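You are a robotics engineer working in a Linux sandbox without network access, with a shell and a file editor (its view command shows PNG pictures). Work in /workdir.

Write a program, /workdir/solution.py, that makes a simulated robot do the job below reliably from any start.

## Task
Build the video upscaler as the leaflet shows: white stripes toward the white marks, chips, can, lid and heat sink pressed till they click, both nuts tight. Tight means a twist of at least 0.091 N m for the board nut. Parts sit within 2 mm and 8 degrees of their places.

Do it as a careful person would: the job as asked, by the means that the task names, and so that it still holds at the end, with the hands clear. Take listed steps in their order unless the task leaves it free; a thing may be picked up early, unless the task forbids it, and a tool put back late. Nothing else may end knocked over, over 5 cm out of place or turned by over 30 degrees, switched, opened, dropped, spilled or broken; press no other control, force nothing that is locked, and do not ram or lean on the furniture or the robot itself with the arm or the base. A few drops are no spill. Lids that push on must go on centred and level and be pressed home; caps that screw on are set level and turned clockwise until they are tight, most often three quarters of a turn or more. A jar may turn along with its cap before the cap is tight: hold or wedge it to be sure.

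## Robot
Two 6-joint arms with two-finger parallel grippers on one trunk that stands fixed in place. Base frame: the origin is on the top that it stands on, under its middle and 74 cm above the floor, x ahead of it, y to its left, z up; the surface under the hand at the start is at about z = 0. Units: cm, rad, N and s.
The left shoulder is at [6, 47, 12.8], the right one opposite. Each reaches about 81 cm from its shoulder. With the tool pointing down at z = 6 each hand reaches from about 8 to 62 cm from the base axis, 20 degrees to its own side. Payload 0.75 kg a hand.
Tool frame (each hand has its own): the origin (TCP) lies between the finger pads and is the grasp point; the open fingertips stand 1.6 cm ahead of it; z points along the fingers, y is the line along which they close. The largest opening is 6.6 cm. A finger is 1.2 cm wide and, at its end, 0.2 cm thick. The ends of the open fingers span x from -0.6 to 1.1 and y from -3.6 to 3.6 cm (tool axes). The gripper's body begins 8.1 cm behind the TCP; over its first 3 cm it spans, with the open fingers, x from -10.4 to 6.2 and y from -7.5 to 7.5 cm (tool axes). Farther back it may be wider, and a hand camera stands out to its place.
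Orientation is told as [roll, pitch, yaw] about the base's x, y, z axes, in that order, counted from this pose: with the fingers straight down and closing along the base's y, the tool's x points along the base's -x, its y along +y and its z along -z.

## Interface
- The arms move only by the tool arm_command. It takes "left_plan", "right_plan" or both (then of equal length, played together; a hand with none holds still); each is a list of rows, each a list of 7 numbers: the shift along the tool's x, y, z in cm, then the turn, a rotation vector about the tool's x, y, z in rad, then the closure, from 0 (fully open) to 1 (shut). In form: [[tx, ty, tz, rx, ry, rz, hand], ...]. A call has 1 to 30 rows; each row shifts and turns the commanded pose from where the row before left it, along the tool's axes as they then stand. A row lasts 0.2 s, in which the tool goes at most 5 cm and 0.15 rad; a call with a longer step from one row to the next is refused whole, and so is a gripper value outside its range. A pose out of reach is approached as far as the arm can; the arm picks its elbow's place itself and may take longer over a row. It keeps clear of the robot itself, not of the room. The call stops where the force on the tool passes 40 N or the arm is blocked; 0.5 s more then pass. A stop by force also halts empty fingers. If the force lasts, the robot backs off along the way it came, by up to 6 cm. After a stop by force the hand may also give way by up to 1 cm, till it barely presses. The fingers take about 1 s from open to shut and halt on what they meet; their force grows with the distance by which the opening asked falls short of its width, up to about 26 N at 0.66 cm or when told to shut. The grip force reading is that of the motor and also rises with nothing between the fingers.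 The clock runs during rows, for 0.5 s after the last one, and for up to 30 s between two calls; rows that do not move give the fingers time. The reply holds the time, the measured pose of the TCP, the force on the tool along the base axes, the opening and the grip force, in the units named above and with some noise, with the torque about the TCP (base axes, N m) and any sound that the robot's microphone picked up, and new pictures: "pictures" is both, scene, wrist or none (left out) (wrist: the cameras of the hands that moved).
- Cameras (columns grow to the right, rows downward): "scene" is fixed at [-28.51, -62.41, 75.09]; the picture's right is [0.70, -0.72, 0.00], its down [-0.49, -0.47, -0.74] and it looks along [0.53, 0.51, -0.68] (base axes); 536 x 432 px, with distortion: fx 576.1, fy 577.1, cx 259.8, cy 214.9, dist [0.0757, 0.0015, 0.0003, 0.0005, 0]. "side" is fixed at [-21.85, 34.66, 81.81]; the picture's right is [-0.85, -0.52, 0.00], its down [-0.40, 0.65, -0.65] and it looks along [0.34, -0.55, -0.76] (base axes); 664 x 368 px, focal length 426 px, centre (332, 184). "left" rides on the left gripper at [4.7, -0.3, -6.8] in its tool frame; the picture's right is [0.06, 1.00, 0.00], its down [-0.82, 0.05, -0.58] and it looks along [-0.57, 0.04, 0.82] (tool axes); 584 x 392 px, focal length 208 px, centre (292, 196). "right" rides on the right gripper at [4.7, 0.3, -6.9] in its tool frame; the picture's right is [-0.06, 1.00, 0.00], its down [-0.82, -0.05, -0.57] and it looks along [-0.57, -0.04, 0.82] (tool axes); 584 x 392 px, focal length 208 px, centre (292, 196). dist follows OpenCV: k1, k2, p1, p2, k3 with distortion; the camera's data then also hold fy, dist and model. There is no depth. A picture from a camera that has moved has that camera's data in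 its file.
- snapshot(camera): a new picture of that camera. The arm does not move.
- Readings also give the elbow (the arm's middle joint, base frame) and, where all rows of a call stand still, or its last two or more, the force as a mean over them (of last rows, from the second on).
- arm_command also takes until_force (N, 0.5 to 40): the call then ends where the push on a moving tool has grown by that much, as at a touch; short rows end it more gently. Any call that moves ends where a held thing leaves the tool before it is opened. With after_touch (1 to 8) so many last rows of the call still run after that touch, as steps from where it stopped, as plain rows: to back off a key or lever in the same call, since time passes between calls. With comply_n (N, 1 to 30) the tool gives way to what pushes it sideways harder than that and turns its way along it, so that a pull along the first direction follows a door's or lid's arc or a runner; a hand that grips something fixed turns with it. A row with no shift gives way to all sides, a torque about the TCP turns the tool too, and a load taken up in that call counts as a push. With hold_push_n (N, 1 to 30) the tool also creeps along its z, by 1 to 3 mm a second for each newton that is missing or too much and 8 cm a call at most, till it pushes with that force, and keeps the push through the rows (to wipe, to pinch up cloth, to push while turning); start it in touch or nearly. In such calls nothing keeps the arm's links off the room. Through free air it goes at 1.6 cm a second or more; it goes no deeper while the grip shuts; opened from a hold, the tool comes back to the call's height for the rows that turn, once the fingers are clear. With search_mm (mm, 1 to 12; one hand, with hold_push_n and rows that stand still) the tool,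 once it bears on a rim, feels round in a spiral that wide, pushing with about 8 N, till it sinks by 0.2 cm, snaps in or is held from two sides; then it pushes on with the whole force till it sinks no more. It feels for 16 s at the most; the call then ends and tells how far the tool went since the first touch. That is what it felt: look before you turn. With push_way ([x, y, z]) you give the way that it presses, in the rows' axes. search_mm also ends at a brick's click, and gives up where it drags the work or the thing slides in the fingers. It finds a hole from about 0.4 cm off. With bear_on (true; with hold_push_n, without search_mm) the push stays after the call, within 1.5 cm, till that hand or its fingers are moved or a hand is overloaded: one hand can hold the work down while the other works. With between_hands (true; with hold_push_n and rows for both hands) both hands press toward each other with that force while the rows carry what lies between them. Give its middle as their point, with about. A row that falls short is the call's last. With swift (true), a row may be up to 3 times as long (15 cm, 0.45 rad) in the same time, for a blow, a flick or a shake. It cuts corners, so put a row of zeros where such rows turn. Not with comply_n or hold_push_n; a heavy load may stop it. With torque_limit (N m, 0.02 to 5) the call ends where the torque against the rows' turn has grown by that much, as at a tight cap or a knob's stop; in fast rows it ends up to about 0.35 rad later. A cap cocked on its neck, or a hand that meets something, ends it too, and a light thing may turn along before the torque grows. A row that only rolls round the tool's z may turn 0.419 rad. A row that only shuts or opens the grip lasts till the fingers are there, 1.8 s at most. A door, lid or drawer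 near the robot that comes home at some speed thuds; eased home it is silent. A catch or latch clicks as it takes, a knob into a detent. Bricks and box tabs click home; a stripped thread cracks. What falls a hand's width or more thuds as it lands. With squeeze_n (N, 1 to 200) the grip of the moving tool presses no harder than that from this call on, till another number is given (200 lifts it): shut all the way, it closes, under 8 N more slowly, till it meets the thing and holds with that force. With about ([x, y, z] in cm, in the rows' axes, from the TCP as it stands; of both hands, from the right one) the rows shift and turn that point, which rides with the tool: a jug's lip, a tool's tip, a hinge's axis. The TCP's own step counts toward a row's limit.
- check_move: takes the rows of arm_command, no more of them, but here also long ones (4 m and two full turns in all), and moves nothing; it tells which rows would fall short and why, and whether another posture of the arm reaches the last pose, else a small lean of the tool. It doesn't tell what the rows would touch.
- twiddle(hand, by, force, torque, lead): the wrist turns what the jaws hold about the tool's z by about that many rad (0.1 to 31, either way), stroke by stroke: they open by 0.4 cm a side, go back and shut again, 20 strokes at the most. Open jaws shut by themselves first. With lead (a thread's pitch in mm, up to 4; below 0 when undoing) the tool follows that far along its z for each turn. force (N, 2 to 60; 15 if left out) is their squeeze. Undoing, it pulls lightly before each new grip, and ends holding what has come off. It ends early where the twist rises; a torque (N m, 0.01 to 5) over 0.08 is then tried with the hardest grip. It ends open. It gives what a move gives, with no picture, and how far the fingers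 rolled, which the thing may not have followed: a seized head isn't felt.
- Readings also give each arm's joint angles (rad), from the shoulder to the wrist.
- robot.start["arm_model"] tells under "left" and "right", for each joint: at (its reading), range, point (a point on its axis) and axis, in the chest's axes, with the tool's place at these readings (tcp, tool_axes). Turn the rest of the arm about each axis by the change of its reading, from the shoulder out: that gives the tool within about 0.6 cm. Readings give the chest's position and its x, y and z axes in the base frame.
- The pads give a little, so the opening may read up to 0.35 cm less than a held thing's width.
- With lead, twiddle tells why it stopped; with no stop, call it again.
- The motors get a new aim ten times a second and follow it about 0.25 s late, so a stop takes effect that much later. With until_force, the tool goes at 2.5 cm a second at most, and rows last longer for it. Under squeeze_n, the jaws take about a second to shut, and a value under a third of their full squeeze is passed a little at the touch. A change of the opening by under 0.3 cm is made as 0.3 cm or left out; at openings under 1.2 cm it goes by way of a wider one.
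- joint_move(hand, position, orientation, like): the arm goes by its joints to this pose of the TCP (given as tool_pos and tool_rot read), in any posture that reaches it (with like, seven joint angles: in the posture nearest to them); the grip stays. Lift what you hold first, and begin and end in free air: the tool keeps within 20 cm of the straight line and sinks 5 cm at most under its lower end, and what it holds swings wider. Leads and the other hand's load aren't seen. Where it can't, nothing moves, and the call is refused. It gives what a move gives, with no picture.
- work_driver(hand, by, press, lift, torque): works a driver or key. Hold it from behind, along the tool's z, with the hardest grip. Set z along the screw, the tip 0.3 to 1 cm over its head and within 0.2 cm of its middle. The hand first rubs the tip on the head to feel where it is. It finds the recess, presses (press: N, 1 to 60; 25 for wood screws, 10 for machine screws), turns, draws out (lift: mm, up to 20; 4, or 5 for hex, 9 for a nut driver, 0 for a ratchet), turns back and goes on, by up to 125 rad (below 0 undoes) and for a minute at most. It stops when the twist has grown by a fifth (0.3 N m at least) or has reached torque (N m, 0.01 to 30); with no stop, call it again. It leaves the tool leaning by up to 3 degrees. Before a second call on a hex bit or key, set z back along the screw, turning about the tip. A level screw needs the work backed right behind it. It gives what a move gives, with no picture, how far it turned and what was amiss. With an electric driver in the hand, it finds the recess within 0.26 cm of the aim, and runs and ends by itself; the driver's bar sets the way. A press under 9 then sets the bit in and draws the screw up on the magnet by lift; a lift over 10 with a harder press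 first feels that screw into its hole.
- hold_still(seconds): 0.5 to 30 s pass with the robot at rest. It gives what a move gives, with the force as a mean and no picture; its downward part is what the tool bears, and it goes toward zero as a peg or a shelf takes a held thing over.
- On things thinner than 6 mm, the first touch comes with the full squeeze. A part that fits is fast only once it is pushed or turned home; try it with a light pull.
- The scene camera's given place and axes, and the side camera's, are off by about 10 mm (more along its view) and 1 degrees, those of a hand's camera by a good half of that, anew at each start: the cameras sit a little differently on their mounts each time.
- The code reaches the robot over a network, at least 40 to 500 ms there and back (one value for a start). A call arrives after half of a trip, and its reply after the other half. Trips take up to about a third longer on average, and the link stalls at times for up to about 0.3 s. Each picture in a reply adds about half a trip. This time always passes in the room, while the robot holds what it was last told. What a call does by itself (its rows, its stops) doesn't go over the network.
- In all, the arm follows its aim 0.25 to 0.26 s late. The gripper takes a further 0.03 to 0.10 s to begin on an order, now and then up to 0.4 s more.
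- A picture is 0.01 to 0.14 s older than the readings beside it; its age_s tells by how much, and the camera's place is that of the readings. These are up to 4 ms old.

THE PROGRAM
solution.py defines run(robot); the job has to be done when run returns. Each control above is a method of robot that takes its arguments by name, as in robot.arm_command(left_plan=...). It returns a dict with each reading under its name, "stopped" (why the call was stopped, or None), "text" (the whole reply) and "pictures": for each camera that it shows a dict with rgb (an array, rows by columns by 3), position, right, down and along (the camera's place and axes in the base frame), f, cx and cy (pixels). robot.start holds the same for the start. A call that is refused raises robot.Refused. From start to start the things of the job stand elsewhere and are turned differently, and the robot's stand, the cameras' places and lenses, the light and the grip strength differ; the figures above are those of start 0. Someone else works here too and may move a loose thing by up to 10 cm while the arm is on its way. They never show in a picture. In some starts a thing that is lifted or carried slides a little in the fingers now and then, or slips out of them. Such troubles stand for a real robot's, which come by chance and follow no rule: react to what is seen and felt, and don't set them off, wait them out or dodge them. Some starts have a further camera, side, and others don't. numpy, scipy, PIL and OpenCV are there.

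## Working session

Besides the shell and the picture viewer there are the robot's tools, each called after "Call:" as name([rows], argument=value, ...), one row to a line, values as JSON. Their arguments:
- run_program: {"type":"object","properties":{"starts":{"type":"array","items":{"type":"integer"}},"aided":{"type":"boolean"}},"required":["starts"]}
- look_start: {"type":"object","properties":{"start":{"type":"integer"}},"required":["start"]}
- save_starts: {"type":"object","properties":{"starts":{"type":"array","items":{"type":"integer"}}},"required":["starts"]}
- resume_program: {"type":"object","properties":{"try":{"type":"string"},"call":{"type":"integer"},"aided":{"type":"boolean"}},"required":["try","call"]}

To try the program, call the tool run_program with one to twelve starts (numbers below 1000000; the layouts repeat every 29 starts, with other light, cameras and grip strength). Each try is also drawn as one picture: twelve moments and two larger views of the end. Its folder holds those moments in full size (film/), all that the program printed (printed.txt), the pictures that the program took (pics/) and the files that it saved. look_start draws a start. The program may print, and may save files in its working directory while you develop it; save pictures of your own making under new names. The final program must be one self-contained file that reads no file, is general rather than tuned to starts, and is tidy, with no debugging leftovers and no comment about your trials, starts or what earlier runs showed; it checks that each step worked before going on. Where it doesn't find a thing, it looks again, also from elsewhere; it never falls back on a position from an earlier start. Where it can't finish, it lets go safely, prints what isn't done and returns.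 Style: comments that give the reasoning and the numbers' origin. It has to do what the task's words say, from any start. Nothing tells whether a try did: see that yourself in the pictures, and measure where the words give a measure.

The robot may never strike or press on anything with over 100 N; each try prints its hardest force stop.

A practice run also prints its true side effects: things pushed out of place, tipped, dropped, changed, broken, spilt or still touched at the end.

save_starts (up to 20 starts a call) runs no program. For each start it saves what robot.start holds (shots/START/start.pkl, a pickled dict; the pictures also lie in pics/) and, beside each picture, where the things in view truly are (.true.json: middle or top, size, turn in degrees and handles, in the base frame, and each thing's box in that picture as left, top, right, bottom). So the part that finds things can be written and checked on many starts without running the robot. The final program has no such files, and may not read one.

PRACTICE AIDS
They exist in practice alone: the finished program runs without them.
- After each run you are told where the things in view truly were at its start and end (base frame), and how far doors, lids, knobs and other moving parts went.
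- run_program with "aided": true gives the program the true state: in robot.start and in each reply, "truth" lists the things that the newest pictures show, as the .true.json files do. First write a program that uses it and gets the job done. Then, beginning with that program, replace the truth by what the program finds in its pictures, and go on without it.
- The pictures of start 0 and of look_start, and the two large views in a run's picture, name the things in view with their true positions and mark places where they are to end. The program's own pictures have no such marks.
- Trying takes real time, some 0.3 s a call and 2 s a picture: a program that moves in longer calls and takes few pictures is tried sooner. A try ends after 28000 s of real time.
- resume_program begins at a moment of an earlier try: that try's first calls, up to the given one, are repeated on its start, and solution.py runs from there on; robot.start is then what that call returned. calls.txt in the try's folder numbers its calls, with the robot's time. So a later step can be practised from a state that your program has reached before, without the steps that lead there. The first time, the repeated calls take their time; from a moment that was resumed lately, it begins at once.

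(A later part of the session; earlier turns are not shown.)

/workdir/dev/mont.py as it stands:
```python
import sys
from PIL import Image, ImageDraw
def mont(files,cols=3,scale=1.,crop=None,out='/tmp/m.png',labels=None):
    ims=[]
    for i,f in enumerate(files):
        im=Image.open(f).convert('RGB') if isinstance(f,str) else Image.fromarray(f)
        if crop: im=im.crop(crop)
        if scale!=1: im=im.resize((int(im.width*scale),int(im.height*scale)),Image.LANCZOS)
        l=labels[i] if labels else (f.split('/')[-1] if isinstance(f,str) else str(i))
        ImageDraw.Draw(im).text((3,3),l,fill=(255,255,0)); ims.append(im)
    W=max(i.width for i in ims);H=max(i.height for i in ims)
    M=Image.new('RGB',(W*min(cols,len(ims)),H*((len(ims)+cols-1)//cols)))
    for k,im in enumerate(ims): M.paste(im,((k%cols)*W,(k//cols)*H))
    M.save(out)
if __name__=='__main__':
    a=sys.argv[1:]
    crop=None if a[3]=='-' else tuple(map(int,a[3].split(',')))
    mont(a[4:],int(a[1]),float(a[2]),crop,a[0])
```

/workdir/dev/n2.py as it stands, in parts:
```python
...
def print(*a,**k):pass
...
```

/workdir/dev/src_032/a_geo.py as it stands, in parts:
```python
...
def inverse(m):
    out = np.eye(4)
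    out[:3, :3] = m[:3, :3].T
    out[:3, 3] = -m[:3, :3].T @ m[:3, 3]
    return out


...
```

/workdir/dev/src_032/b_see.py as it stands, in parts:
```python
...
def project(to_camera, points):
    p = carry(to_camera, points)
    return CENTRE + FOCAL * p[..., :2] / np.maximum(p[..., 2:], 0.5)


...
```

```bash
cd /workdir && sed -n 1,420p src/e_job.py
```

```text
# ----------------------------------------------------------------------------------------- job
@dataclass
class Step:
    """A part's place: its top's middle in the board's frame when it is home (cm)."""
    kind: Kind
    place: tuple
    rim: float  # how much higher it stands where it has missed its seat and rests on top
    entered: float  # below this height it has found its seat

    @property
    def seat(self):
        return level(*self.place)


STEPS = [Step(LONG_CHIP, (-5.0, 4.0, 0.8), 0.44, 0.33),
         Step(FRAME_CHIP, (-6.2, 0.0, 0.8), 0.44, 0.33),
         Step(FRAME_CHIP, (-6.2, -4.0, 0.8), 0.44, 0.33),
         Step(CAN, (-0.4, -4.2, 1.0), 0.32, 0.24),
         Step(LID, (-0.2, -0.2, 0.8), 0.74, 0.4),
         Step(SINK, (1.4, 4.2, 2.6), 1.51, 0.5),
         Step(OUTPUT, (6.8, 0.0, 2.3), 0.73, 0.2),
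         Step(NUT, (6.8, 4.4, 2.16), 0.61, 0.72),
         Step(NUT, (6.8, -4.4, 2.16), 0.61, 0.72)]
TRAY_FLOOR = 0.4  # cm above the bench
CLEAR = 4.7  # cm above the bench: what is carried this high passes over all parts
SPARE = 1.6  # cm by which the fingers open wider than a part
FLAT = [0.3, 0.3, 0, 0, 0, 0.1]  # a fit of place and turn alone
ON_BENCH = [0.5, 0.5, 0.05, 0.003, 0.003, 0.05]  # the board is known to lie level
IN_HAND = [0.3, 0.05, 0, 0, 0, 0.003]  # between the fingers, it is free only along them
AHEAD = np.pi / 2  # the hand's yaw with its camera toward the right shoulder
STROKE = 2.4
PITCH = 0.1
TIGHT = 0.091
SPARE_PLACE = (31, -38)  # bare bench beside the tray, clear of the leaflet
SIGHTS = [(17, 2), (14, -7), (13, -15), (13, -22), (13, -29), (24, -35)]
MORE_SIGHTS = [(22, -28), (4, -28), (22, -18), (6, -18), (19, -9), (16, 7)]


def over(part, height, back=0.0):
    """The hand over a part with its fingertips at that height, and drawn back along the part."""
    return part @ hand_at(-back, 0, height, np.pi)


def in_the_open(part):
    """Not on the leaflet, whose drawings look like the parts, nor at or behind the trunk."""
    x, y = part[:2, 3]
    return (x < 27 or y < -26) and x > -3 and np.hypot(x, y) > 9


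def cross_sights(views, poses):
    """A part has been placed in two views at a guessed height. Returns the shift that takes the
    second pose to where the two lines of sight meet."""
    rays = [p[:3, 3] - v.camera[:3, 3] for v, p in zip(views, poses)]
    first, second = (ray / ray[2] for ray in rays)
    parting = first - second
    return second * (parting @ (poses[1] - poses[0])[:3, 3]) / (parting @ parting)


def recognise(kind, view, guess, half):
    """The likeness and exact pose of a part close to a guess, its stripe at either end."""
    turns = np.arange(-0.25, 0.26, 0.05) if kind.symmetry else np.zeros(1)
    if kind.symmetry == 1:
        turns = np.r_[turns, turns + np.pi]
    likeness, part = search_part(kind, view, guess[:3, 3], half, yaw_of(guess) + turns, 0.05)[0]
    part, step = fit_part(kind, [view], part, FLAT)
    print(' recog %.2f %.0f %.2f'%(likeness,step,fit_part.ex),part[:3,3],round(np.degrees(yaw_of(part)),1)) #DBG
    return likeness * (step * kind.mark >= kind.mark ** 2), part


def surely_borne(twists):
    """The mean of the two highest readings, which a single false one cannot carry."""
    return np.mean(sorted([0, 0, *twists])[-2:])


class Builder:
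    def __init__(self, robot):
        self.robot, self.arm = robot, Arm(robot, "right")
        self.board = None
        self.slid = np.zeros(3)  # how far the board has been slid
        self.done = []
        self.scans = []  # the bench as it was before the present part was taken
        self.taken = None  # where they show that part; None as long as it lies ready
        self.held = None  # the kind of part in the fingers
        self.grasp = None  # where the hand can lay that part down again
        self.seated = False  # the present part may be in its seat
        self.homes = []  # the heights read at the parts that have clicked home
        self.idle = [0.03] * 3  # the torques read while a nut ran free: the wrist's friction

    def go(self, target, clear=CLEAR):
        """Goes up, across and down, the fingertips at least `clear` above the bench between."""
        far = apart(target, self.arm.tool) > 1
        start, end = (shifted(p, (0, 0, max(0, far * (clear + TIP) - p[2, 3])))
                      for p in (self.arm.tool, target))
        # The arm holds back near the trunk, so the way bends round it.
        radii = np.minimum([np.linalg.norm(p[:2, 3]) for p in (start, end)], 15)
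        way, count = [], int(apart(end, start) / 2.5) + 2
        for share in np.linspace(0, 1, count):
            point = moved(start, gap_between(end, start) * share)
            least = np.interp(share, (0, 1), radii)
            point[:2, 3] *= max(1, least / np.linalg.norm(point[:2, 3]))
            way.append(point)
        if not self.arm.travel(*way, target):
            raise Trouble(self.arm.reply["stopped"] or "the hand does not get where it should")

    # ---- the board

    def make_room(self):
        """Takes the left hand away where it starts over the work, and the right one there."""
        left = Arm(self.robot, "left")
        if left.tool[1, 3] < 30:
            left.play(left.rows(left.chain.forward(left.q + [0, -0.3, 0.2, 0, 0, 0])))
            left.travel(hand_at(26, 42, 26, 0))
        self.go(hand_at(18, -25, 18, AHEAD))
        self.arm.reset_aim()

    def find_board(self):
        for x, y in ((17, 1), (17, 7), (17, -6), (21, 3), (12, 7), (15, -12)):
            self.go(hand_at(x, y, 13, AHEAD))
            view = self.arm.look()
            board, pads, pixels = search_board(view.rgb, view.camera, (x, y), 12)
            print('find_board',len(pads),to_twist(board)) #DBG
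            if len(pads) >= 14:
                self.board = level(*board[:2, 3], BOARD_TOP, yaw_of(board))
                return view, board, pads, pixels
        raise Trouble("the board is not to be seen")

    def survey(self):
        """Finds the board and, with its pads as marks, how the arm and its camera really stand."""
        arm = self.arm
        arm.offsets, arm.mount, arm.closure = np.zeros(6), MOUNT, 0.0
        view, board, pads, pixels = self.find_board()
        sights, pictures = [(arm.q, pads, pixels)], [view.rgb]
        x, y = max(board[0, 3], 16), min(board[1, 3], 4)
        for dx, dy, z, yaw, lean in ((0, 0, 7, 0, 0), (-2, -4, 6, 0.5, 0.25),
                                     (4, -4, 7, -0.5, -0.25), (4, -8, 12, 0, 0.35),
                                     (-2, -9, 6, -0.3, 0), (3, -1, 9, 0.7, -0.3)):
            arm.travel(hand_at(x + dx, y + dy, z, AHEAD + yaw, lean))
            view = arm.look()
            pictures.append(view.rgb)
            _, pads, pixels = fit_board(view.rgb, view.camera, board, [1, 1, 1, 0.05, 0.05, 0.05])
            if len(pads) < 20:
                _, pads, pixels = search_board(view.rgb, view.camera, board[:2, 3], 3)
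            if len(pads) >= 14:
                sights.append((arm.q, pads, pixels))
            board, miss = calibrate(arm, sights, board)
        found = square_fingers(arm, pictures)
        print('survey',len(sights),round(miss,2),round(found,2),arm.offsets,to_twist(inverse(MOUNT)@arm.mount),to_twist(board)) #DBG
        if len(sights) < 5 or miss > 0.5 or found < 0.3:
            raise Trouble("the pictures of the board do not agree")
        self.board = board

    def approach(self, where, clear=CLEAR):
        """Goes to a pose in the board's frame and measures the board from there.

        What the readings are off by in this posture then cancels. Returns the view.
        """
        # Once fitted, the output board hides the pads around it, so the middle ones must serve.
        sight = over(level(0, where[1, 3] / 2, 0), 4.5) if len(self.done) > 6 else where
        for _ in range(3):
            flat = level(*self.board[:2, 3], BOARD_TOP, yaw_of(self.board))
            self.go(flat @ sight, clear)
            view = self.arm.look()
            board, pads, _ = fit_board(view.rgb, view.camera, flat, ON_BENCH)
            print('  board',len(pads),to_twist(inverse(flat)@board)) #DBG
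            if len(pads) >= 7:
                self.board = board
                if sight is not where:
                    self.go(board @ where, clear)
                    view = self.arm.look()
                return view
            self.find_board()
            if apart(self.board, flat) > 2 and self.cramped(np.zeros(3)) > 2.2:
                raise Trouble("the board has been moved out of easy reach")
        raise Trouble("the board is not to be seen from close by")

    def scan(self, places):
        self.arm.closure, views = 0.0, []
        for x, y in places:
            self.go(hand_at(x, y, 13, AHEAD))
            views.append(self.arm.look())
        return views

    def cramped(self, shifts):
        """By how many cm the seats left would be out of easy reach, were the board shifted."""
        seats = carry(self.board, [step.place for step in STEPS[len(self.done):]])
        seats = (seats + shifts[..., None, :])[..., :2]
        # Beyond 55 cm from the shoulder the elbow is nearly straight; the gripper needs 9 cm
        # from the trunk's axis, and 3.5 more allow for the joints' offsets.
        far = np.linalg.norm(seats - self.arm.chain.points[0, :2], axis=-1).max(axis=-1) - 55
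        near = 12.5 - np.linalg.norm(seats, axis=-1).min(axis=-1)
        return np.maximum(far, 0) + np.maximum(near, 0)

    def covered(self, views, shifts):
        """How many square cm of other things the board would run into, were it shifted."""
        middle, yaw, step = self.board[:2, 3], yaw_of(self.board), 0.5
        grid = bench_grid(middle, 24, 0, step)
        free = bare_bench(views, grid) | (draw([(slab(10.6, 7.6), 1)], 24, step, yaw) > 0)
        cells = correlate([np.float32(~free)], [draw([(slab(10.5, 7.5), 1)], 14, step, yaw)])
        i, j = (np.clip(np.round(shifts[..., k] / step).astype(int), -20, 20) + 20 for k in (0, 1))
        return cells[j, i] * step ** 2

    def bring_board_near(self):
        """Where seats are out of easy reach, slides the board as little as will do."""
        shifts = bench_grid((0, 0), 10, 0, 0.5).reshape(-1, 3)
        for _ in range(2):
            if self.cramped(np.zeros(3)) < (2.2 if self.slid.any() else 1.2):
                return
            views = self.scan(SIGHTS[2::-1])
            cost = (self.cramped(shifts) + 0.1 * np.linalg.norm(shifts, axis=1)
                    + 0.2 * self.covered(views, shifts))
            shift = shifts[cost.argmin()]
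            print('cramped',self.cramped(np.zeros(3)),self.cramped(shift),self.covered(views,shift),shift) #DBG
            if np.linalg.norm(shift) < 1:
                return
            self.slide_board(shift)

    def slide_board(self, shift):
        """Slides the board by the header, or by the jack block once that stands over it."""
        arm = self.arm
        width, top = (OUTPUT.width, 2.3) if len(self.done) > 6 else (2.6, 0.8)
        arm.closure = 1 - (width + SPARE) / OPENING
        self.approach(over(level(6.8, 0, top), 2.0))
        before, grasp = self.board, over(self.board @ level(6.8, 0, top), -0.45)
        arm.travel(shifted(grasp, (0, 0, 1.5)), pace=1)
        arm.descend(grasp, 0, 0.6)
        arm.grip(0)
        print('slide gap',arm.gap) #DBG
        if abs(arm.gap - width) < 0.4:
            goal = shifted(arm.tool, shift)
            arm.travel(goal, pace=0.4)
            for _ in range(2):  # the board's friction holds the soft arm back
                print('  slide lag',gap_between(goal, arm.tool)[:3],arm.force) #DBG
                arm.nudge(np.clip(gap_between(goal, arm.tool), -0.8, 0.8) * [1, 1, 0, 0, 0, 0])
        arm.let_go(width + SPARE, 2)
        self.find_board()
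        self.slid[:2] += (self.board - before)[:2, 3]

    # ---- the parts

    def on_board(self, points):
        return np.all(np.abs(carry(inverse(self.board), points)[..., :2]) < (9.8, 6.8), axis=-1)

    def candidates(self, kind, views):
        """Where the views show something like the part off the board, the likeliest first."""
        turns = np.arange(-1.5, 1.6, 0.15) - AHEAD if kind.symmetry else [-AHEAD]
        found = []
        for view in views:
            middle = (*view.camera[:2, 3] + (0, 4), TRAY_FLOOR + kind.stand + kind.tall)
            found += [(likeness, part)
                      for likeness, part in search_part(kind, view, middle, 16, turns)
                      if likeness > kind.least - 0.2 and in_the_open(part)
                      and not self.on_board(part[:3, 3])]
        found.sort(key=lambda f: -f[0])
        print(' cand',kind.name,' | '.join('%.2f %s %d'%(s,P[:2,3].round(1),np.degrees(yaw_of(P))) for s,P in found[:5])) #DBG
        return [part for _, part in found]

    def measure(self, kind, part):
        """Looks closely from two places. Returns the part's pose, or None if it is not there."""
        self.arm.closure = 1 - (kind.width + SPARE) / OPENING
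        for _ in range(3):
            views, poses = [], []
            for back, height, turn in ((3.2, 3.6, 0.5), (0.0, 2.0, 2.0)):
                # The gripper is long: till a part is sure, it does not swing toward the leaflet.
                yaw = np.clip(yaw_of(level(0, 0, 0, AHEAD) @ part), -turn, turn) - AHEAD
                sight = over(level(*part[:3, 3], yaw), height, back)
                self.go(sight, min(CLEAR, part[2, 3] + height))
                views.append(self.arm.look())
                likeness, part = recognise(kind, views[-1], part, 1.8)
                # The wrist cannot turn far enough for a part that lies the wrong way round.
                if likeness < kind.least - 0.15 or np.cos(yaw_of(part) + AHEAD) < -0.4:
                    return None
                poses.append(part)
            shift = cross_sights(views, poses)
            if abs(shift[2]) < 0.25:
                # The guess, a known floor, is then about as good as the sights: 0.06 cm.
                likeness, part = recognise(kind, views[-1], shifted(part, shift / 2), 0.3)
                return part if likeness > kind.least else None
            # It lies on another floor, or was moved between the looks.
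            floors = kind.tall + np.array([0, TRAY_FLOOR, TRAY_FLOOR + kind.stand])
            floor = floors[np.abs(floors - part[2, 3] - shift[2]).argmin()]
            part = shifted(part, shift / shift[2] * (floor - part[2, 3]))
        return None

    def find(self, kind):
        """Looks for a part in the tray; then, as it may have been moved, on all the bench."""
        for looks, places, tries in ((kind, [], 2), (on_any_ground(kind), MORE_SIGHTS, 6)):
            self.scans, tried = self.scan(SIGHTS), []
            for part in self.candidates(looks, self.scans + self.scan(places)):
                if len(tried) < tries and all(apart(part, other) > 1.5 for other in tried):
                    tried.append(part)
                    part = self.measure(looks, part)
                    if part is not None:
                        return part
        raise Trouble("the %s is not to be seen" % kind.name)

    def check_grip(self, kind):
        """The pads give, so the opening reads short; if it is wider, a rim is pinched as well."""
        if not -0.35 < self.arm.gap - kind.width < 0.08:
            self.held = None
            raise Trouble("the %s is not in the fingers" % kind.name)

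    def pick(self, kind, part):
        """Takes a part and lifts it. Returns its pose in the tool's frame."""
        arm = self.arm
        grasp = over(part, -kind.depth)
        for spare in (SPARE, 0.8, 0.45):  # a part that has been moved may lie close to a rim
            arm.travel(shifted(grasp, (0, 0, kind.depth + 1)), pace=1)
            arm.grip(kind.width + spare)
            if arm.descend(grasp, 0, kind.depth + 0.15) < 0.2:
                break
            arm.rise(0.8)
        else:
            raise Trouble("the fingers do not get round the %s" % kind.name)
        arm.grip(0)
        self.check_grip(kind)
        before=part #DBG
        view = arm.look()
        # The fingers have centred and squared it; the picture tells the rest.
        middle = inverse(part) @ arm.tool @ inverse(over(np.eye(4), 0))
        part, _ = fit_part(kind, [view], part @ level(0, middle[1, 3], 0, yaw_of(middle)), IN_HAND)
        explained=fit_part.ex #DBG
        grip = inverse(arm.tool) @ part
        print(' pick z %.2f'%part[2,3],'closing',to_twist(inverse(before)@part)[[0,1,5]],'held',to_twist(inverse(before)@grasp@grip),round(explained,2),arm.gap) #DBG
        self.held, self.grasp = kind, arm.tool
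        if self.taken is None:
            self.taken = part
        arm.rise(1)
        return grip

    # ---- parts that have slid or slipped out

    def find_stray(self, before):
        """Where the bench has changed since an earlier scan, at half a part's height."""
        grid = bench_grid((16, -13), 27, 0.7, 0.15)
        grid[self.on_board(grid), 2] = BOARD_TOP + 0.6
        # The place that the part has left has changed too, and counts only if no other has.
        spots = [(weight * (1 if apart(spot, self.taken) > 2 else 0.2), spot)
                 for weight, spot in find_changes(before, self.scans, grid) if in_the_open(spot)]
        print(' changes',' | '.join('%.0f %s %d'%(s,P[:3,3].round(1),np.degrees(yaw_of(P))) for s,P in sorted(spots,key=lambda s:-s[0])[:4])) #DBG
        return max(spots + [(2, self.taken)], key=lambda s: s[0])[1]

    def fetch(self, kind, spot):
        """Takes up a stray part however it lies: the jaws shut ever lower till they have it."""
        arm = self.arm
        yaw = yaw_of(spot) + np.pi / 2 * (kind.width > kind.length)
        # The gripper's long side keeps away from the trunk, and farther out from the leaflet.
        first = -AHEAD - (2.1 if spot[0, 3] < 20 else 1.05)
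        bench = over(level(*spot[:2, 3], 0, first + (yaw - first) % np.pi), 0)
        top = spot[2, 3] + kind.tall + 0.7
        opening, caught = max(kind.width, kind.tall) + SPARE + 0.4, False
        arm.closure = 1 - opening / OPENING
        self.go(shifted(bench, (0, 0, top + 1.2)))
        for height in np.arange(top, 0.1, -0.22):
            borne = arm.descend(bench, height, top) > height + 0.15
            arm.grip(0)
            print('  fetch',round(height,2),borne,arm.gap) #DBG
            if borne or caught and arm.gap > 0.5:
                break
            caught = arm.gap > 0.5  # only by its top edge, so they go a step lower
            arm.grip(opening)
        if not any(-0.35 < arm.gap - size < 0.08 for size in (kind.width, kind.length, kind.tall)):
            raise Trouble("the fingers do not get hold of the stray %s" % kind.name)
        # If they have hold of something fitted, the board comes along and its pads stay put.
        pads = []
        for rise in (0, 1.2):
            arm.rise(rise)
            view = arm.look()
            pads.append(len(fit_board(view.rgb, view.camera, self.board, ON_BENCH)[1]))
        print('  pads',pads) #DBG
        if pads[1] < pads[0] / 2 - 3:
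            arm.rise(-1.2)
            raise Trouble("the board comes along with the %s" % kind.name)
        self.held, self.grasp = kind, hand_at(*SPARE_PLACE, 0.1, 0)
        self.go(hand_at(*spot[:2, 3], CLEAR + kind.tall, AHEAD))  # the wrist has no short way round

    def lay_down(self):
        arm, kind = self.arm, self.held
        self.go(shifted(self.grasp, (0, 0, kind.tall + 1.2)), CLEAR + kind.tall)
        arm.descend(self.grasp, 0, kind.tall + 1)
        self.held = None
        arm.let_go(arm.gap + SPARE, 3)

    def retrieve(self, kind):
        """Finds a part that has slipped out. Returns its pose once it can be taken properly."""
        before, self.scans = self.scans, self.scan(SIGHTS)
        self.taken, looks = self.find_stray(before), on_any_ground(kind)
        near = [part for part in self.candidates(looks, self.scans) if apart(part, self.taken) < 3]
        part = self.measure(looks, near[0]) if near else None
        if part is None:
            # It lies askew, on the board or the wrong way round. Laid crosswise on the bare
            # bench, it can be taken whichever way its stripe points.
            self.fetch(kind, self.taken)
            yaw = np.pi if abs(self.arm.gap - kind.width) < 0.35 else -AHEAD
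            self.lay_down()
            part = self.measure(looks, level(*SPARE_PLACE, kind.tall, yaw))
        if part is None:
            raise Trouble("the %s does not lie right side up" % kind.name)
        return part

    def back_off(self):
        """Lays down what the fingers still hold, and gets clear."""
        arm = self.arm
        arm.play(arm.rest(1))
        if self.held and arm.gap > 0.5:
            self.seated = False
            self.lay_down()
            self.taken = None
        else:
            self.held = None
            arm.let_go(arm.gap + SPARE * (arm.closure == 1), 3)
        arm.reset_aim()
        self.go(hand_at(*SIGHTS[1], 13, AHEAD))

    # ---- fitting

    def insert(self, step, grip):
        """Carries a part to its seat and lowers it till it has entered."""
        arm, kind = self.arm, step.kind
        for dx, dy in ((0, 0), (0, 0), (0, 0.06), (0, -0.06), (0.08, 0), (-0.08, 0)):
            hover = step.seat @ level(0, 0, step.rim + 1.5) @ inverse(grip)
```

```bash
cd /workdir && sed -n '421,$p' src/e_job.py
```

```text
            view = self.approach(hover, CLEAR + kind.tall - kind.depth)
            self.check_grip(kind)
            now, _ = fit_part(kind, [view], arm.tool @ grip, IN_HAND)
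            explained=fit_part.ex #DBG
            slip = to_twist(inverse(arm.tool @ grip) @ now)
            print('  in hand',slip[[0,1,5]],round(explained,2),arm.gap) #DBG
            if np.linalg.norm(slip[:2]) > 0.05:
                raise Trouble("the %s has slid in the fingers" % kind.name)
            goal = self.board @ step.seat @ level(dx, dy, 0) @ inverse(grip)
            self.seated = True  # should it slip out from here on
            height = arm.descend(goal, -0.1, step.rim + 0.15)
            self.check_grip(kind)
            if height < step.entered:
                self.held = None
                return
            arm.rise(0.8)
        raise Trouble("the %s does not enter its seat" % kind.name)

    def feel(self, step):
        """Rests the shut fingertips on a part in its seat. Returns how far above home it is."""
        arm = self.arm
        self.approach(over(step.seat, 2.0))
        arm.grip(0)
        home = over(self.board @ step.seat, 0)
        arm.travel(shifted(home, (0, 0, 1.5)), pace=0.5)
        height = arm.descend(home, -0.35, step.entered + 0.3) - np.mean(self.homes or [0])
        print('  feel',round(height,2)) #DBG
        # An empty seat lies lower: the highest, a nut's bare stud, by 0.26 cm.
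        if not -0.17 < height < step.entered + 0.03:
            self.seated = False
            raise Trouble("the %s is not in its seat" % step.kind.name)
        return height

    def press(self, step):
        """Presses a part home with the shut fingertips, till it clicks."""
        arm, clicks = self.arm, self.arm.clicks
        self.feel(step)
        s='' #DBG
        for _ in range(14):
            if arm.clicks > clicks or arm.force[2] > 33 or not arm.push(3):
                break
            s+=' (%d %d %d|%.0f)'%(*np.round(-gap_between(over(self.board@step.seat,0),arm.tool)[:3]*100),arm.force[2]) #DBG
        height = arm.tool[2, 3] - over(self.board @ step.seat, 0)[2, 3]
        print('  press',s[-100:],round(height,2),arm.force,arm.clicks-clicks) #DBG
        arm.let_go(0, 2.5)
        # A click may go unheard; a part that lies level with its seat under 33 N is home too.
        if arm.clicks > clicks:
            self.homes.append(height)
        elif height - np.mean(self.homes or [0]) > 0.07:
            raise Trouble("the %s does not click" % step.kind.name)

    def stroke(self, end, twists):
        """Turns the held nut till the wrist reads `end`, and notes the twists that it bears."""
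        arm, creeps = self.arm, 0
        while arm.q[5] < end - 0.1 and creeps < 6 and surely_borne(twists) < 1.35 * TIGHT:
            if creeps == 0 and arm.roll(end - arm.q[5], 0.2, torque_limit=0.07):
                self.idle.append(arm.torque)
                twists.clear()
                break
            arm.roll(0.12, 0.12)
            twists.append(arm.twist() - np.median(self.idle))
            print('  creep',len(self.idle),round(end-arm.q[5],2),round(twists[-1],3),round(np.median(self.idle),3),arm.gap) #DBG
            creeps += 1
            if creeps > 1 and max(twists[-2:]) < TIGHT / 2:
                break

    def turn_nut(self, step):
        """Screws the held nut down stroke by stroke. Returns the twist that it surely took."""
        arm, twists = self.arm, []
        end, height = arm.q[5] + STROKE / 2, arm.tool[2, 3]
        lowest = over(self.board @ step.seat, -NUT.depth)[2, 3]
        s='' #DBG
        for _ in range(26):
            self.check_grip(NUT)
            self.stroke(end, twists)
            if surely_borne(twists) > 1.2 * TIGHT or len(twists) > 5:
                break
            arm.ease()
            s+=' %.0f|'%arm.force[2] #DBG
            arm.grip(2.3)
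            arm.roll(end - STROKE - arm.q[5], 0.4)
            height = max(lowest, height - PITCH * STROKE / (2 * np.pi))
            s+='%d'%(100*(arm.tool[2,3]-height)) #DBG
            if abs(arm.tool[2, 3] - height) > 0.15:
                arm.push(2 * np.sign(arm.tool[2, 3] - height))
            arm.grip(0)
        print('  strokes',s) #DBG
        print('  nut',_,arm.tool[:3,3],round(arm.tool[2,3]-lowest,2)) #DBG
        # Fingertips that rub on the output board, 0.4 cm lower, would add to the twist.
        return surely_borne(twists) * (arm.tool[2, 3] > lowest - 0.3)

    def feel_and_leave(self, step):
        height = self.feel(step)
        self.arm.let_go(0, 1.5)
        return height

    def retake_nut(self, step, height):
        arm = self.arm
        arm.grip(NUT.width + SPARE)
        arm.descend(over(self.board @ step.seat, height - NUT.depth), 0.1, 0.9)
        arm.grip(0)

    def tighten(self, step):
        arm = self.arm
        for margin in (1.2, 1.1, 1.05):
            twist = self.turn_nut(step)
            arm.grip(2.5)
            arm.rise(3.5)
            arm.reset_aim()
            height = self.feel_and_leave(step)
            print('  nut height',round(height,2),round(twist,3)) #DBG
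            if height < 0.2 and twist > margin * TIGHT:
                return
            self.retake_nut(step, height)
        raise Trouble("the nut is not tight: it took %.3f N m" % twist)

    def fit(self, step):
        arm, kind = self.arm, step.kind
        clicks = arm.clicks
        if not self.seated:
            if self.taken is None:
                self.bring_board_near()
            grip = self.pick(kind, self.find(kind) if self.taken is None else self.retrieve(kind))
            clicks = arm.clicks
            self.insert(step, grip)
            if kind is not NUT:
                arm.let_go(kind.width + SPARE, kind.depth + 1.8)
        elif kind is NUT:
            self.retake_nut(step, self.feel_and_leave(step))
        elif kind is OUTPUT:
            self.feel_and_leave(step)
        if kind is NUT:
            self.tighten(step)
        elif kind is not OUTPUT and arm.clicks == clicks:
            self.press(step)

    def persist(self, action, tries):
        """Runs an action till it works; in between, it lays down what it holds."""
        for attempt in range(tries):
            try:
                if attempt:
                    self.back_off()
                return action()
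            except (Trouble, self.robot.Refused) as trouble:
                print("Trouble:", trouble)
                self.arm.look();print('  TRUTH',self.arm.reply['time_s'],[(u['name'][:6],u['centre'],u['yaw'],u['tilt']) for u in self.arm.reply.get('truth',[]) if u['name']==TAG[0] or 'upsc' in u['name']]) #DBG
        raise Trouble("%d tries have failed" % tries)

    def build(self):
        self.make_room()
        TAG[0]='survey' #DBG
        self.persist(self.survey, 3)
        for step in STEPS:
            TAG[0]=step.kind.name;print('==',step.kind.name,self.arm.reply['time_s']) #DBG
            self.taken, self.seated = None, False
            self.persist(lambda: self.fit(step), 8)
            self.done.append(step)
        TAG[0]='end' #DBG
        if np.linalg.norm(self.slid) > 3:
            self.persist(lambda: self.slide_board(-self.slid), 3)
        self.go(hand_at(17, -3, 14, AHEAD));self.arm.grip(OPENING);self.arm.look() #DBG

    def withdraw(self):
        if self.held or self.arm.tool[2, 3] < CLEAR + TIP:
            self.back_off()
        self.go(hand_at(18, -25, 18, AHEAD))


def run(robot):
    np.set_printoptions(precision=3,suppress=True,linewidth=200) #DBG
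    builder = Builder(robot)
    for action in (builder.build, builder.withdraw):
        try:
            action()
        except (Trouble, robot.Refused) as trouble:
            print("Stopped:", trouble)
        except Exception: import traceback;print(traceback.format_exc()) #DBG
    left = [step.kind.name for step in STEPS[len(builder.done):]]
    print("Not done: " + ", ".join(left) if left else "All parts are fitted.")
    import pickle;pickle.dump((LOG,builder.board,None,builder.arm.offsets,builder.arm.mount),open('log.pkl','wb')) #DBG
    print('END',builder.arm.reply['time_s']) #DBG
```

```bash
cd /workdir && ls runs | tail -14; cat dev/lib.py; cat dev/quiet.py; cat dev/s.sh; d=$(ls runs | grep ^033 | grep 143); ls runs/$d | head; grep -n -v '^  down\|^  board\|EXTRA' runs/$d/dbg.txt | cut -c1-260 | sed -n '30,140p'
```

```text
032_start135
032_start136
033_start129
033_start130
033_start134
033_start137
033_start138
033_start139
033_start140
033_start141
033_start142
033_start143
033_start144
033_start145
import sys,pickle,time;sys.path.insert(0,'/workdir/dev')
import glob
for _f in sorted(glob.glob('/workdir/src/[a-d]_*.py')): exec(open(_f).read())
from mont import mont
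np.set_printoptions(precision=3,suppress=True,linewidth=170)
def zoom(rgb,crop,s=5,gam=.7):
    x0,y0,x1,y1=crop;im=cv2.resize(rgb[y0:y1,x0:x1],None,fx=s,fy=s,interpolation=cv2.INTER_CUBIC)
    im=((im/255.)**gam*255).astype(np.uint8)
    return im,(lambda p:tuple(np.round((np.asarray(p)-[x0-.5,y0-.5])*s-.5).astype(int).tolist()))

KINDS=[LONG_CHIP,FRAME_CHIP,CAN,LID,SINK,OUTPUT,NUT]
class _A: pass
def lview(l,mount,m=2):
    a=_A();a.gap=l['gap'];a.mount=mount
    return View(l['rgb'],l['cam'],behind_fingers(a,l['rgb'].shape,m))
def ortho(l,P,hx,hy,s=100):
    x,y=np.meshgrid(np.arange(-hx,hx,1/s),np.arange(hy,-hy,-1/s))
    o=sample(l['rgb'],project(inverse(l['cam'])@P,np.stack([x,y,0*x],-1)));o=((o/255.)**.7*255).astype(np.uint8)
    for xx in np.arange(-5,5,.5):
        for yy in np.arange(-5,5,.5): cv2.circle(o,(int((xx+hx)*s),int((hy-yy)*s)),1+(xx==0 and yy==0),(255,0,0),-1)
    return o

import builtins
_out=open('dbg.txt','w')
def print(*a,**k): builtins.print(*a,**k,file=_out,flush=True)
# short view of a run's dbg
for r in "$@"; do echo -n "#### ${r#*_start} "; grep -E '^(==|Trouble|Stopped|Not done|All parts|END|survey|  TRUTH|  nut [0-9h]|Traceback|.*Error|HOOK)|EXTRA.*(thud|crack)' runs/$r/dbg.txt | cut -c1-200 | awk '/^==/{printf "%s ",substr($2,1,2);next}/^  nut h/{printf "h%s t%s] ",$3,$4;next}/^  nut/{gsub(/[][]/," ");printf "[n%s z%s ",$2,$5;next}/^survey/{printf "(%s %s %s) ",$2,$3,$4;next}/^All/{printf "OK ";next}{print}'; done
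calls.txt
dbg.txt
film
film.png
log.pkl
pics
printed.txt
solution.py
44: cand frame store chip 0.83 [  4.  -15.4] -81 | 0.78 [  4.1 -15.6] -81 | 0.74 [  6.2 -20.4] -81 | 0.73 [  6.4 -20.1] -81 | 0.68 [  6.2 -20.7] -81
45: recog 0.89 219 0.83 [  4.035 -15.462   1.55 ] -84.6
46: recog 0.88 235 0.82 [  4.008 -15.483   1.55 ] -84.3
47: recog 0.88 235 0.82 [  4.006 -15.465   1.522] -84.3
49: pick z 1.52 closing [-0.031  0.068 -0.003] held [ 0.008  0.066 -0.01  -0.002 -0.005  0.   ] 0.82 1.5
51:  in hand [ 0.016  0.018 -0.   ] 0.69 1.5
55:  feel 0.1
57:  press  (-2 7 15|13) (-3 8 16|15) (0 3 5|17) 0.05 [-0.28  2.96 16.71] 1
58:== clock can 409.9
59: cand clock can 0.65 [ 13.2 -14.4] -81 | 0.65 [ 24.3 -15. ] -4 | 0.62 [ 13.4 -16.9] -81 | 0.61 [  4.9 -25.5] -4 | 0.61 [ 24.4 -14.4] -12
60: recog 0.68 2 0.56 [ 13.216 -14.365   1.7  ] -80.9
61: recog 0.67 -1 0.48 [ 24.977 -14.666   1.7  ] 4.6
62: cand clock can 0.72 [ 18.1 -31.5] -167 | 0.72 [  2.3 -20.7] -81 | 0.72 [25.2 -2.4] -98 | 0.70 [ 24.3 -15. ] -4 | 0.69 [ 13.2 -14.4] -81
63: recog 0.47 -59 0.80 [ 17.268 -31.642   1.7  ] -173.7
64: recog 0.47 -65 0.83 [ 16.437 -31.607   1.7  ] -174.1
65: recog 0.49 -15 0.77 [ 17.084 -31.153   0.8  ] -174.2
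66: recog 0.59 1 0.86 [  3.495 -21.065   1.7  ] -83.8
67: recog 0.64 10 0.93 [24.485 -0.623  1.7  ] -83.6
68: recog 0.69 -2 0.48 [ 25.096 -14.775   1.7  ] -3.6
69: recog 0.68 1 0.57 [ 13.198 -14.329   1.7  ] -85.4
70: recog 0.61 -24 0.79 [25.143 -7.671  1.7  ] -96.2
71:Trouble: the clock can is not to be seen
72:  TRUTH 534.3 [('upscal', [17.1, 1.4, 1.7], -81.0, 0), ('clock ', [0.3, -15.9, 1.3], -84.0, 0)]
73:  reset [ 0.02   0.08   0.049  0.003 -0.    -0.   ] None
74: cand clock can 0.69 [ 13.2 -14.4] -81 | 0.66 [  8.4 -16. ] -175 | 0.64 [  8.5 -16.1] -175 | 0.64 [  1.7 -20.4] -175 | 0.62 [ 13.4 -17. ] -81
75: recog 0.68 1 0.65 [ 13.068 -14.284   1.7  ] -86.1
76: recog 0.61 -6 0.23 [  8.186 -14.477   1.7  ] -173.2
77: cand clock can 0.73 [25.4 -2.1] -98 | 0.71 [ 24.6 -15. ] -4 | 0.70 [  4.9 -27.7] -175 | 0.69 [  2.3 -20.6] -81 | 0.69 [ 18.  -31.4] -167
78: recog 0.67 1 0.83 [24.688 -0.535  1.7  ] 96.6
79: recog 0.72 -1 0.50 [ 25.549 -14.715   1.7  ] 3.2
80: recog 0.64 -20 0.69 [  3.746 -27.785   1.7  ] -173.7
81: recog 0.58 0 0.50 [  3.533 -20.708   1.7  ] 96.7
82: recog 0.47 -64 0.82 [ 16.993 -31.667   1.7  ] -173.7
83: recog 0.48 -58 0.81 [ 16.59  -31.568   1.7  ] -174.1
84: recog 0.45 -56 0.80 [ 17.153 -31.562   0.8  ] 4.6
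85: recog 0.51 12 0.66 [ 17.871 -30.985   0.8  ] -166.3
86: recog 0.61 -36 0.81 [25.56  -5.532  1.7  ] -95.0
87: recog 0.66 1 0.87 [24.974 -3.685  1.7  ] -83.5
88:Trouble: the clock can is not to be seen
89:  TRUTH 682.5 [('upscal', [17.1, 1.4, 1.7], -81.0, 0), ('clock ', [0.3, -15.9, 1.3], -84.0, 0)]
90:  reset [ 0.02   0.069  0.069  0.003 -0.001 -0.002] None
91: cand clock can 0.67 [ 13.2 -14.4] -81 | 0.63 [ 25.4 -15.1] -4 | 0.63 [  1.8 -20.4] -175 | 0.62 [  8.5 -15.9] -175 | 0.61 [ 13.5 -16.9] -81
92: recog 0.68 2 0.56 [ 13.239 -14.355   1.7  ] -82.8
93: recog 0.68 -0 0.45 [ 26.06  -14.933   1.7  ] -1.3
94: cand clock can 0.72 [  2.3 -20.6] -81 | 0.72 [26.1 -2. ] -98 | 0.72 [ 18.  -31.5] -167 | 0.71 [ 25.4 -15.1] -4 | 0.70 [  5.  -27.6] -175
95: recog 0.60 -1 0.78 [  3.517 -20.822   1.7  ] 96.8
96: recog 0.67 2 0.94 [24.94  -2.338  1.7  ] -83.7
97: recog 0.44 -60 0.84 [ 17.182 -31.611   1.7  ] -173.5
98: recog 0.48 -72 0.82 [ 16.481 -31.55    1.7  ] -174.7
99: recog 0.47 -16 0.76 [ 17.159 -31.146   0.8  ] -174.2
100: recog 0.67 0 0.49 [ 26.327 -15.022   1.7  ] -3.4
101: recog 0.64 -9 0.59 [  3.905 -27.832   1.7  ] -171.0
102: recog 0.69 -1 0.85 [25.164 -3.065  1.7  ] 97.5
103:Trouble: the clock can is not to be seen
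104:  TRUTH 822.3 [('upscal', [17.1, 1.4, 1.7], -81.0, 0), ('clock ', [0.3, -15.9, 1.3], -84.0, 0)]
105:  reset [ 0.011  0.049  0.047  0.004 -0.002 -0.   ] None
106: cand clock can 0.69 [ 13.2 -14.4] -81 | 0.66 [  8.4 -16. ] -175 | 0.64 [  1.8 -20.4] -175 | 0.63 [  8.4 -16.2] -175 | 0.62 [ 25.7 -15.1] -4
107: recog 0.68 1 0.56 [ 13.181 -14.431   1.7  ] -85.4
108: recog 0.59 -7 0.16 [  8.209 -14.499   1.7  ] -173.2
109: cand clock can 0.72 [26.4 -2. ] -98 | 0.72 [  2.3 -20.6] -81 | 0.70 [ 25.6 -15.1] -4 | 0.69 [ 18.  -31.5] -167 | 0.68 [26.2 -3.4] -98
110: recog 0.65 7 0.92 [25.052 -3.318  1.7  ] 97.4
111: recog 0.61 -0 0.83 [  3.534 -20.971   1.7  ] 94.2
112: recog 0.69 -0 0.22 [ 26.61  -14.874   1.7  ] 1.1
113: recog 0.47 -60 0.81 [ 17.076 -31.643   1.7  ] -173.7
114: recog 0.47 -55 0.82 [ 16.161 -31.617   1.7  ] -175.1
115: recog 0.47 -11 0.77 [ 17.108 -31.155   0.8  ] -174.3
116: recog 0.63 -0 0.73 [  4.061 -27.771   1.7  ] -174.8
117:  SHORT [ -0.834 -12.589   6.9  ] [-0.656  1.17   0.021  0.003  0.001  0.068]
118: recog 0.78 -69 0.79 [ -0.376 -15.71    1.7  ] -85.0
119:  SHORT [ -0.376 -15.71    5.3  ] [-0.421  1.091  0.326  0.003  0.002  0.061]
120: recog 0.76 -89 0.87 [ -0.4   -15.785   1.7  ] -84.4
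121: recog 0.77 -94 0.87 [ -0.407 -15.72    1.599] -84.3
122:  SHORT [ -0.407 -15.72    4.199] [-0.42   1.246  0.285  0.008  0.001  0.062]
124: pick z 1.60 closing [-0.016 -0.026 -0.001] held [-0.03   0.046  0.007 -0.004 -0.009 -0.001] 0.76 1.17
125:  SHORT [ -0.481 -15.752   3.742] [-0.183  0.803 -0.019 -0.006 -0.003  0.06 ]
126:  SHORT [11.981  1.478  5.363] [-1.245  2.3    0.693  0.016 -0.003  0.065]
127:  reset [-0.019  0.071 -0.06   0.002  0.    -0.001] None
128:Trouble: the hand does not get where it should
129:  TRUTH 984.7 [('upscal', [17.1, 1.4, 1.7], -81.0, 0), ('clock ', [14.1, -1.1, 3.0], -85.0, 1)]
131:  reset [-0.018  0.06   0.008  0.004  0.001 -0.   ] None
132: cand clock can 0.67 [ 13.1 -14.4] -81 | 0.64 [  8.4 -16.2] -175 | 0.63 [ 25.9 -15.1] -4 | 0.63 [ 13.4 -16.9] -81 | 0.61 [ 13.2 -14.6] -81
133: recog 0.68 1 0.63 [ 13.128 -14.353   1.7  ] -84.8
134: recog 0.58 -6 0.36 [  8.172 -14.434   1.7  ] -174.1
135: cand clock can 0.75 [26.5 -1.8] -98 | 0.70 [ 18.  -31.4] -167 | 0.69 [26.4 -7.1] -90 | 0.69 [  4.9 -27.6] -175 | 0.68 [26.5 -5.6] -90
136: recog 0.65 5 0.90 [25.071 -3.044  1.7  ] 99.8
137: recog 0.47 -64 0.81 [ 16.993 -31.624   1.7  ] -173.7
138: recog 0.48 -56 0.82 [ 16.572 -31.559   1.7  ] -173.9
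139: recog 0.45 -15 0.75 [ 17.162 -31.104   0.8  ] -174.2
140: recog 0.60 -15 0.80 [26.498 -6.773  1.7  ] 84.2
141: recog 0.63 1 0.72 [  4.042 -27.77    1.7  ] -174.4
142: recog 0.66 1 0.85 [25.408 -4.471  1.7  ] 94.9
143: recog 0.66 -2 0.82 [25.266 -3.371  1.7  ] 98.9
144:Trouble: the clock can is not to be seen
145:  TRUTH 1141.8 [('upscal', [17.1, 1.4, 1.7], -81.0, 0), ('clock ', [0.3, -15.9, 1.3], -84.0, 0)]
146:  reset [0.009 0.109 0.149 0.005 0.001 0.001] None
147: cand clock can 0.67 [ 13.2 -14.4] -81 | 0.64 [ 26.  -15.2] -4 | 0.64 [  8.4 -16. ] -175 | 0.62 [  1.7 -20.4] -175 | 0.62 [  9.4 -27.6] -175
148: recog 0.66 1 0.73 [ 13.259 -14.326   1.7  ] -85.9
149: recog 0.66 0 0.52 [ 26.705 -14.889   1.7  ] 7.5
150: cand clock can 0.73 [26.6 -1.7] -98 | 0.72 [  2.3 -20.7] -81 | 0.71 [ 25.9 -15.2] -4 | 0.70 [ 18.1 -31.4] -167 | 0.69 [ 13.1 -14.4] -81
151: recog 0.65 7 0.93 [25.042 -2.878  1.7  ] 97.2
152: recog 0.59 0 0.66 [  3.562 -21.095   1.7  ] 95.1
153: recog 0.68 0 0.51 [ 26.825 -15.012   1.7  ] -1.3
154: recog 0.47 -60 0.81 [ 17.014 -31.637   1.7  ] -173.4
155: recog 0.46 -75 0.83 [ 16.618 -31.552   1.7  ] -174.5
156: recog 0.46 -12 0.77 [ 17.138 -31.143   0.8  ] -174.6
157: recog 0.67 1 0.62 [ 13.287 -14.333   1.7  ] -84.5
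158: recog 0.64 -15 0.72 [  3.756 -27.802   1.7  ] -175.0
159:Trouble: the clock can is not to be seen
160:  TRUTH 1276.8 [('upscal', [17.1, 1.4, 1.7], -81.0, 0), ('clock ', [0.3, -15.9, 1.3], -84.0, 0)]
161:  reset [0.009 0.021 0.029 0.003 0.001 0.   ] None
162: cand clock can 0.66 [ 26.1 -15.2] -4 | 0.66 [ 13.2 -14.4] -81 | 0.64 [ 13.4 -16.9] -81 | 0.63 [  8.4 -16. ] -175 | 0.63 [  1.8 -20.4] -175
```

```bash
cd /workdir && cat > dev/c1.py <<'E'
exec(open('dev/lib.py').read());exec(open('src/e_job.py').read())
LOG,board,_,off,mount=pickle.load(open('runs/033_start143/log.pkl','rb'))
L=[l for l in LOG if l['tag']=='clock can']
print(len(L))
ims=[]
for l in L[:6]+L[14:20]:
    im=l['rgb'].copy()
    p=project(inverse(l['cam']),np.array([[-0.4,-15.7,1.6]]))[0]
    cv2.circle(im,tuple(p.astype(int).tolist()),18,(255,0,0),1)
    cv2.putText(im,str(l['tool'][:3,3].round(0)),(5,15),0,.5,(255,255,0))
    ims.append(im)
rows=[np.hstack(ims[i:i+3]) for i in range(0,12,3)]
cv2.imwrite('/tmp/a.png',np.vstack(rows)[...,::-1])
E
python3 dev/c1.py
```

```text
237
```

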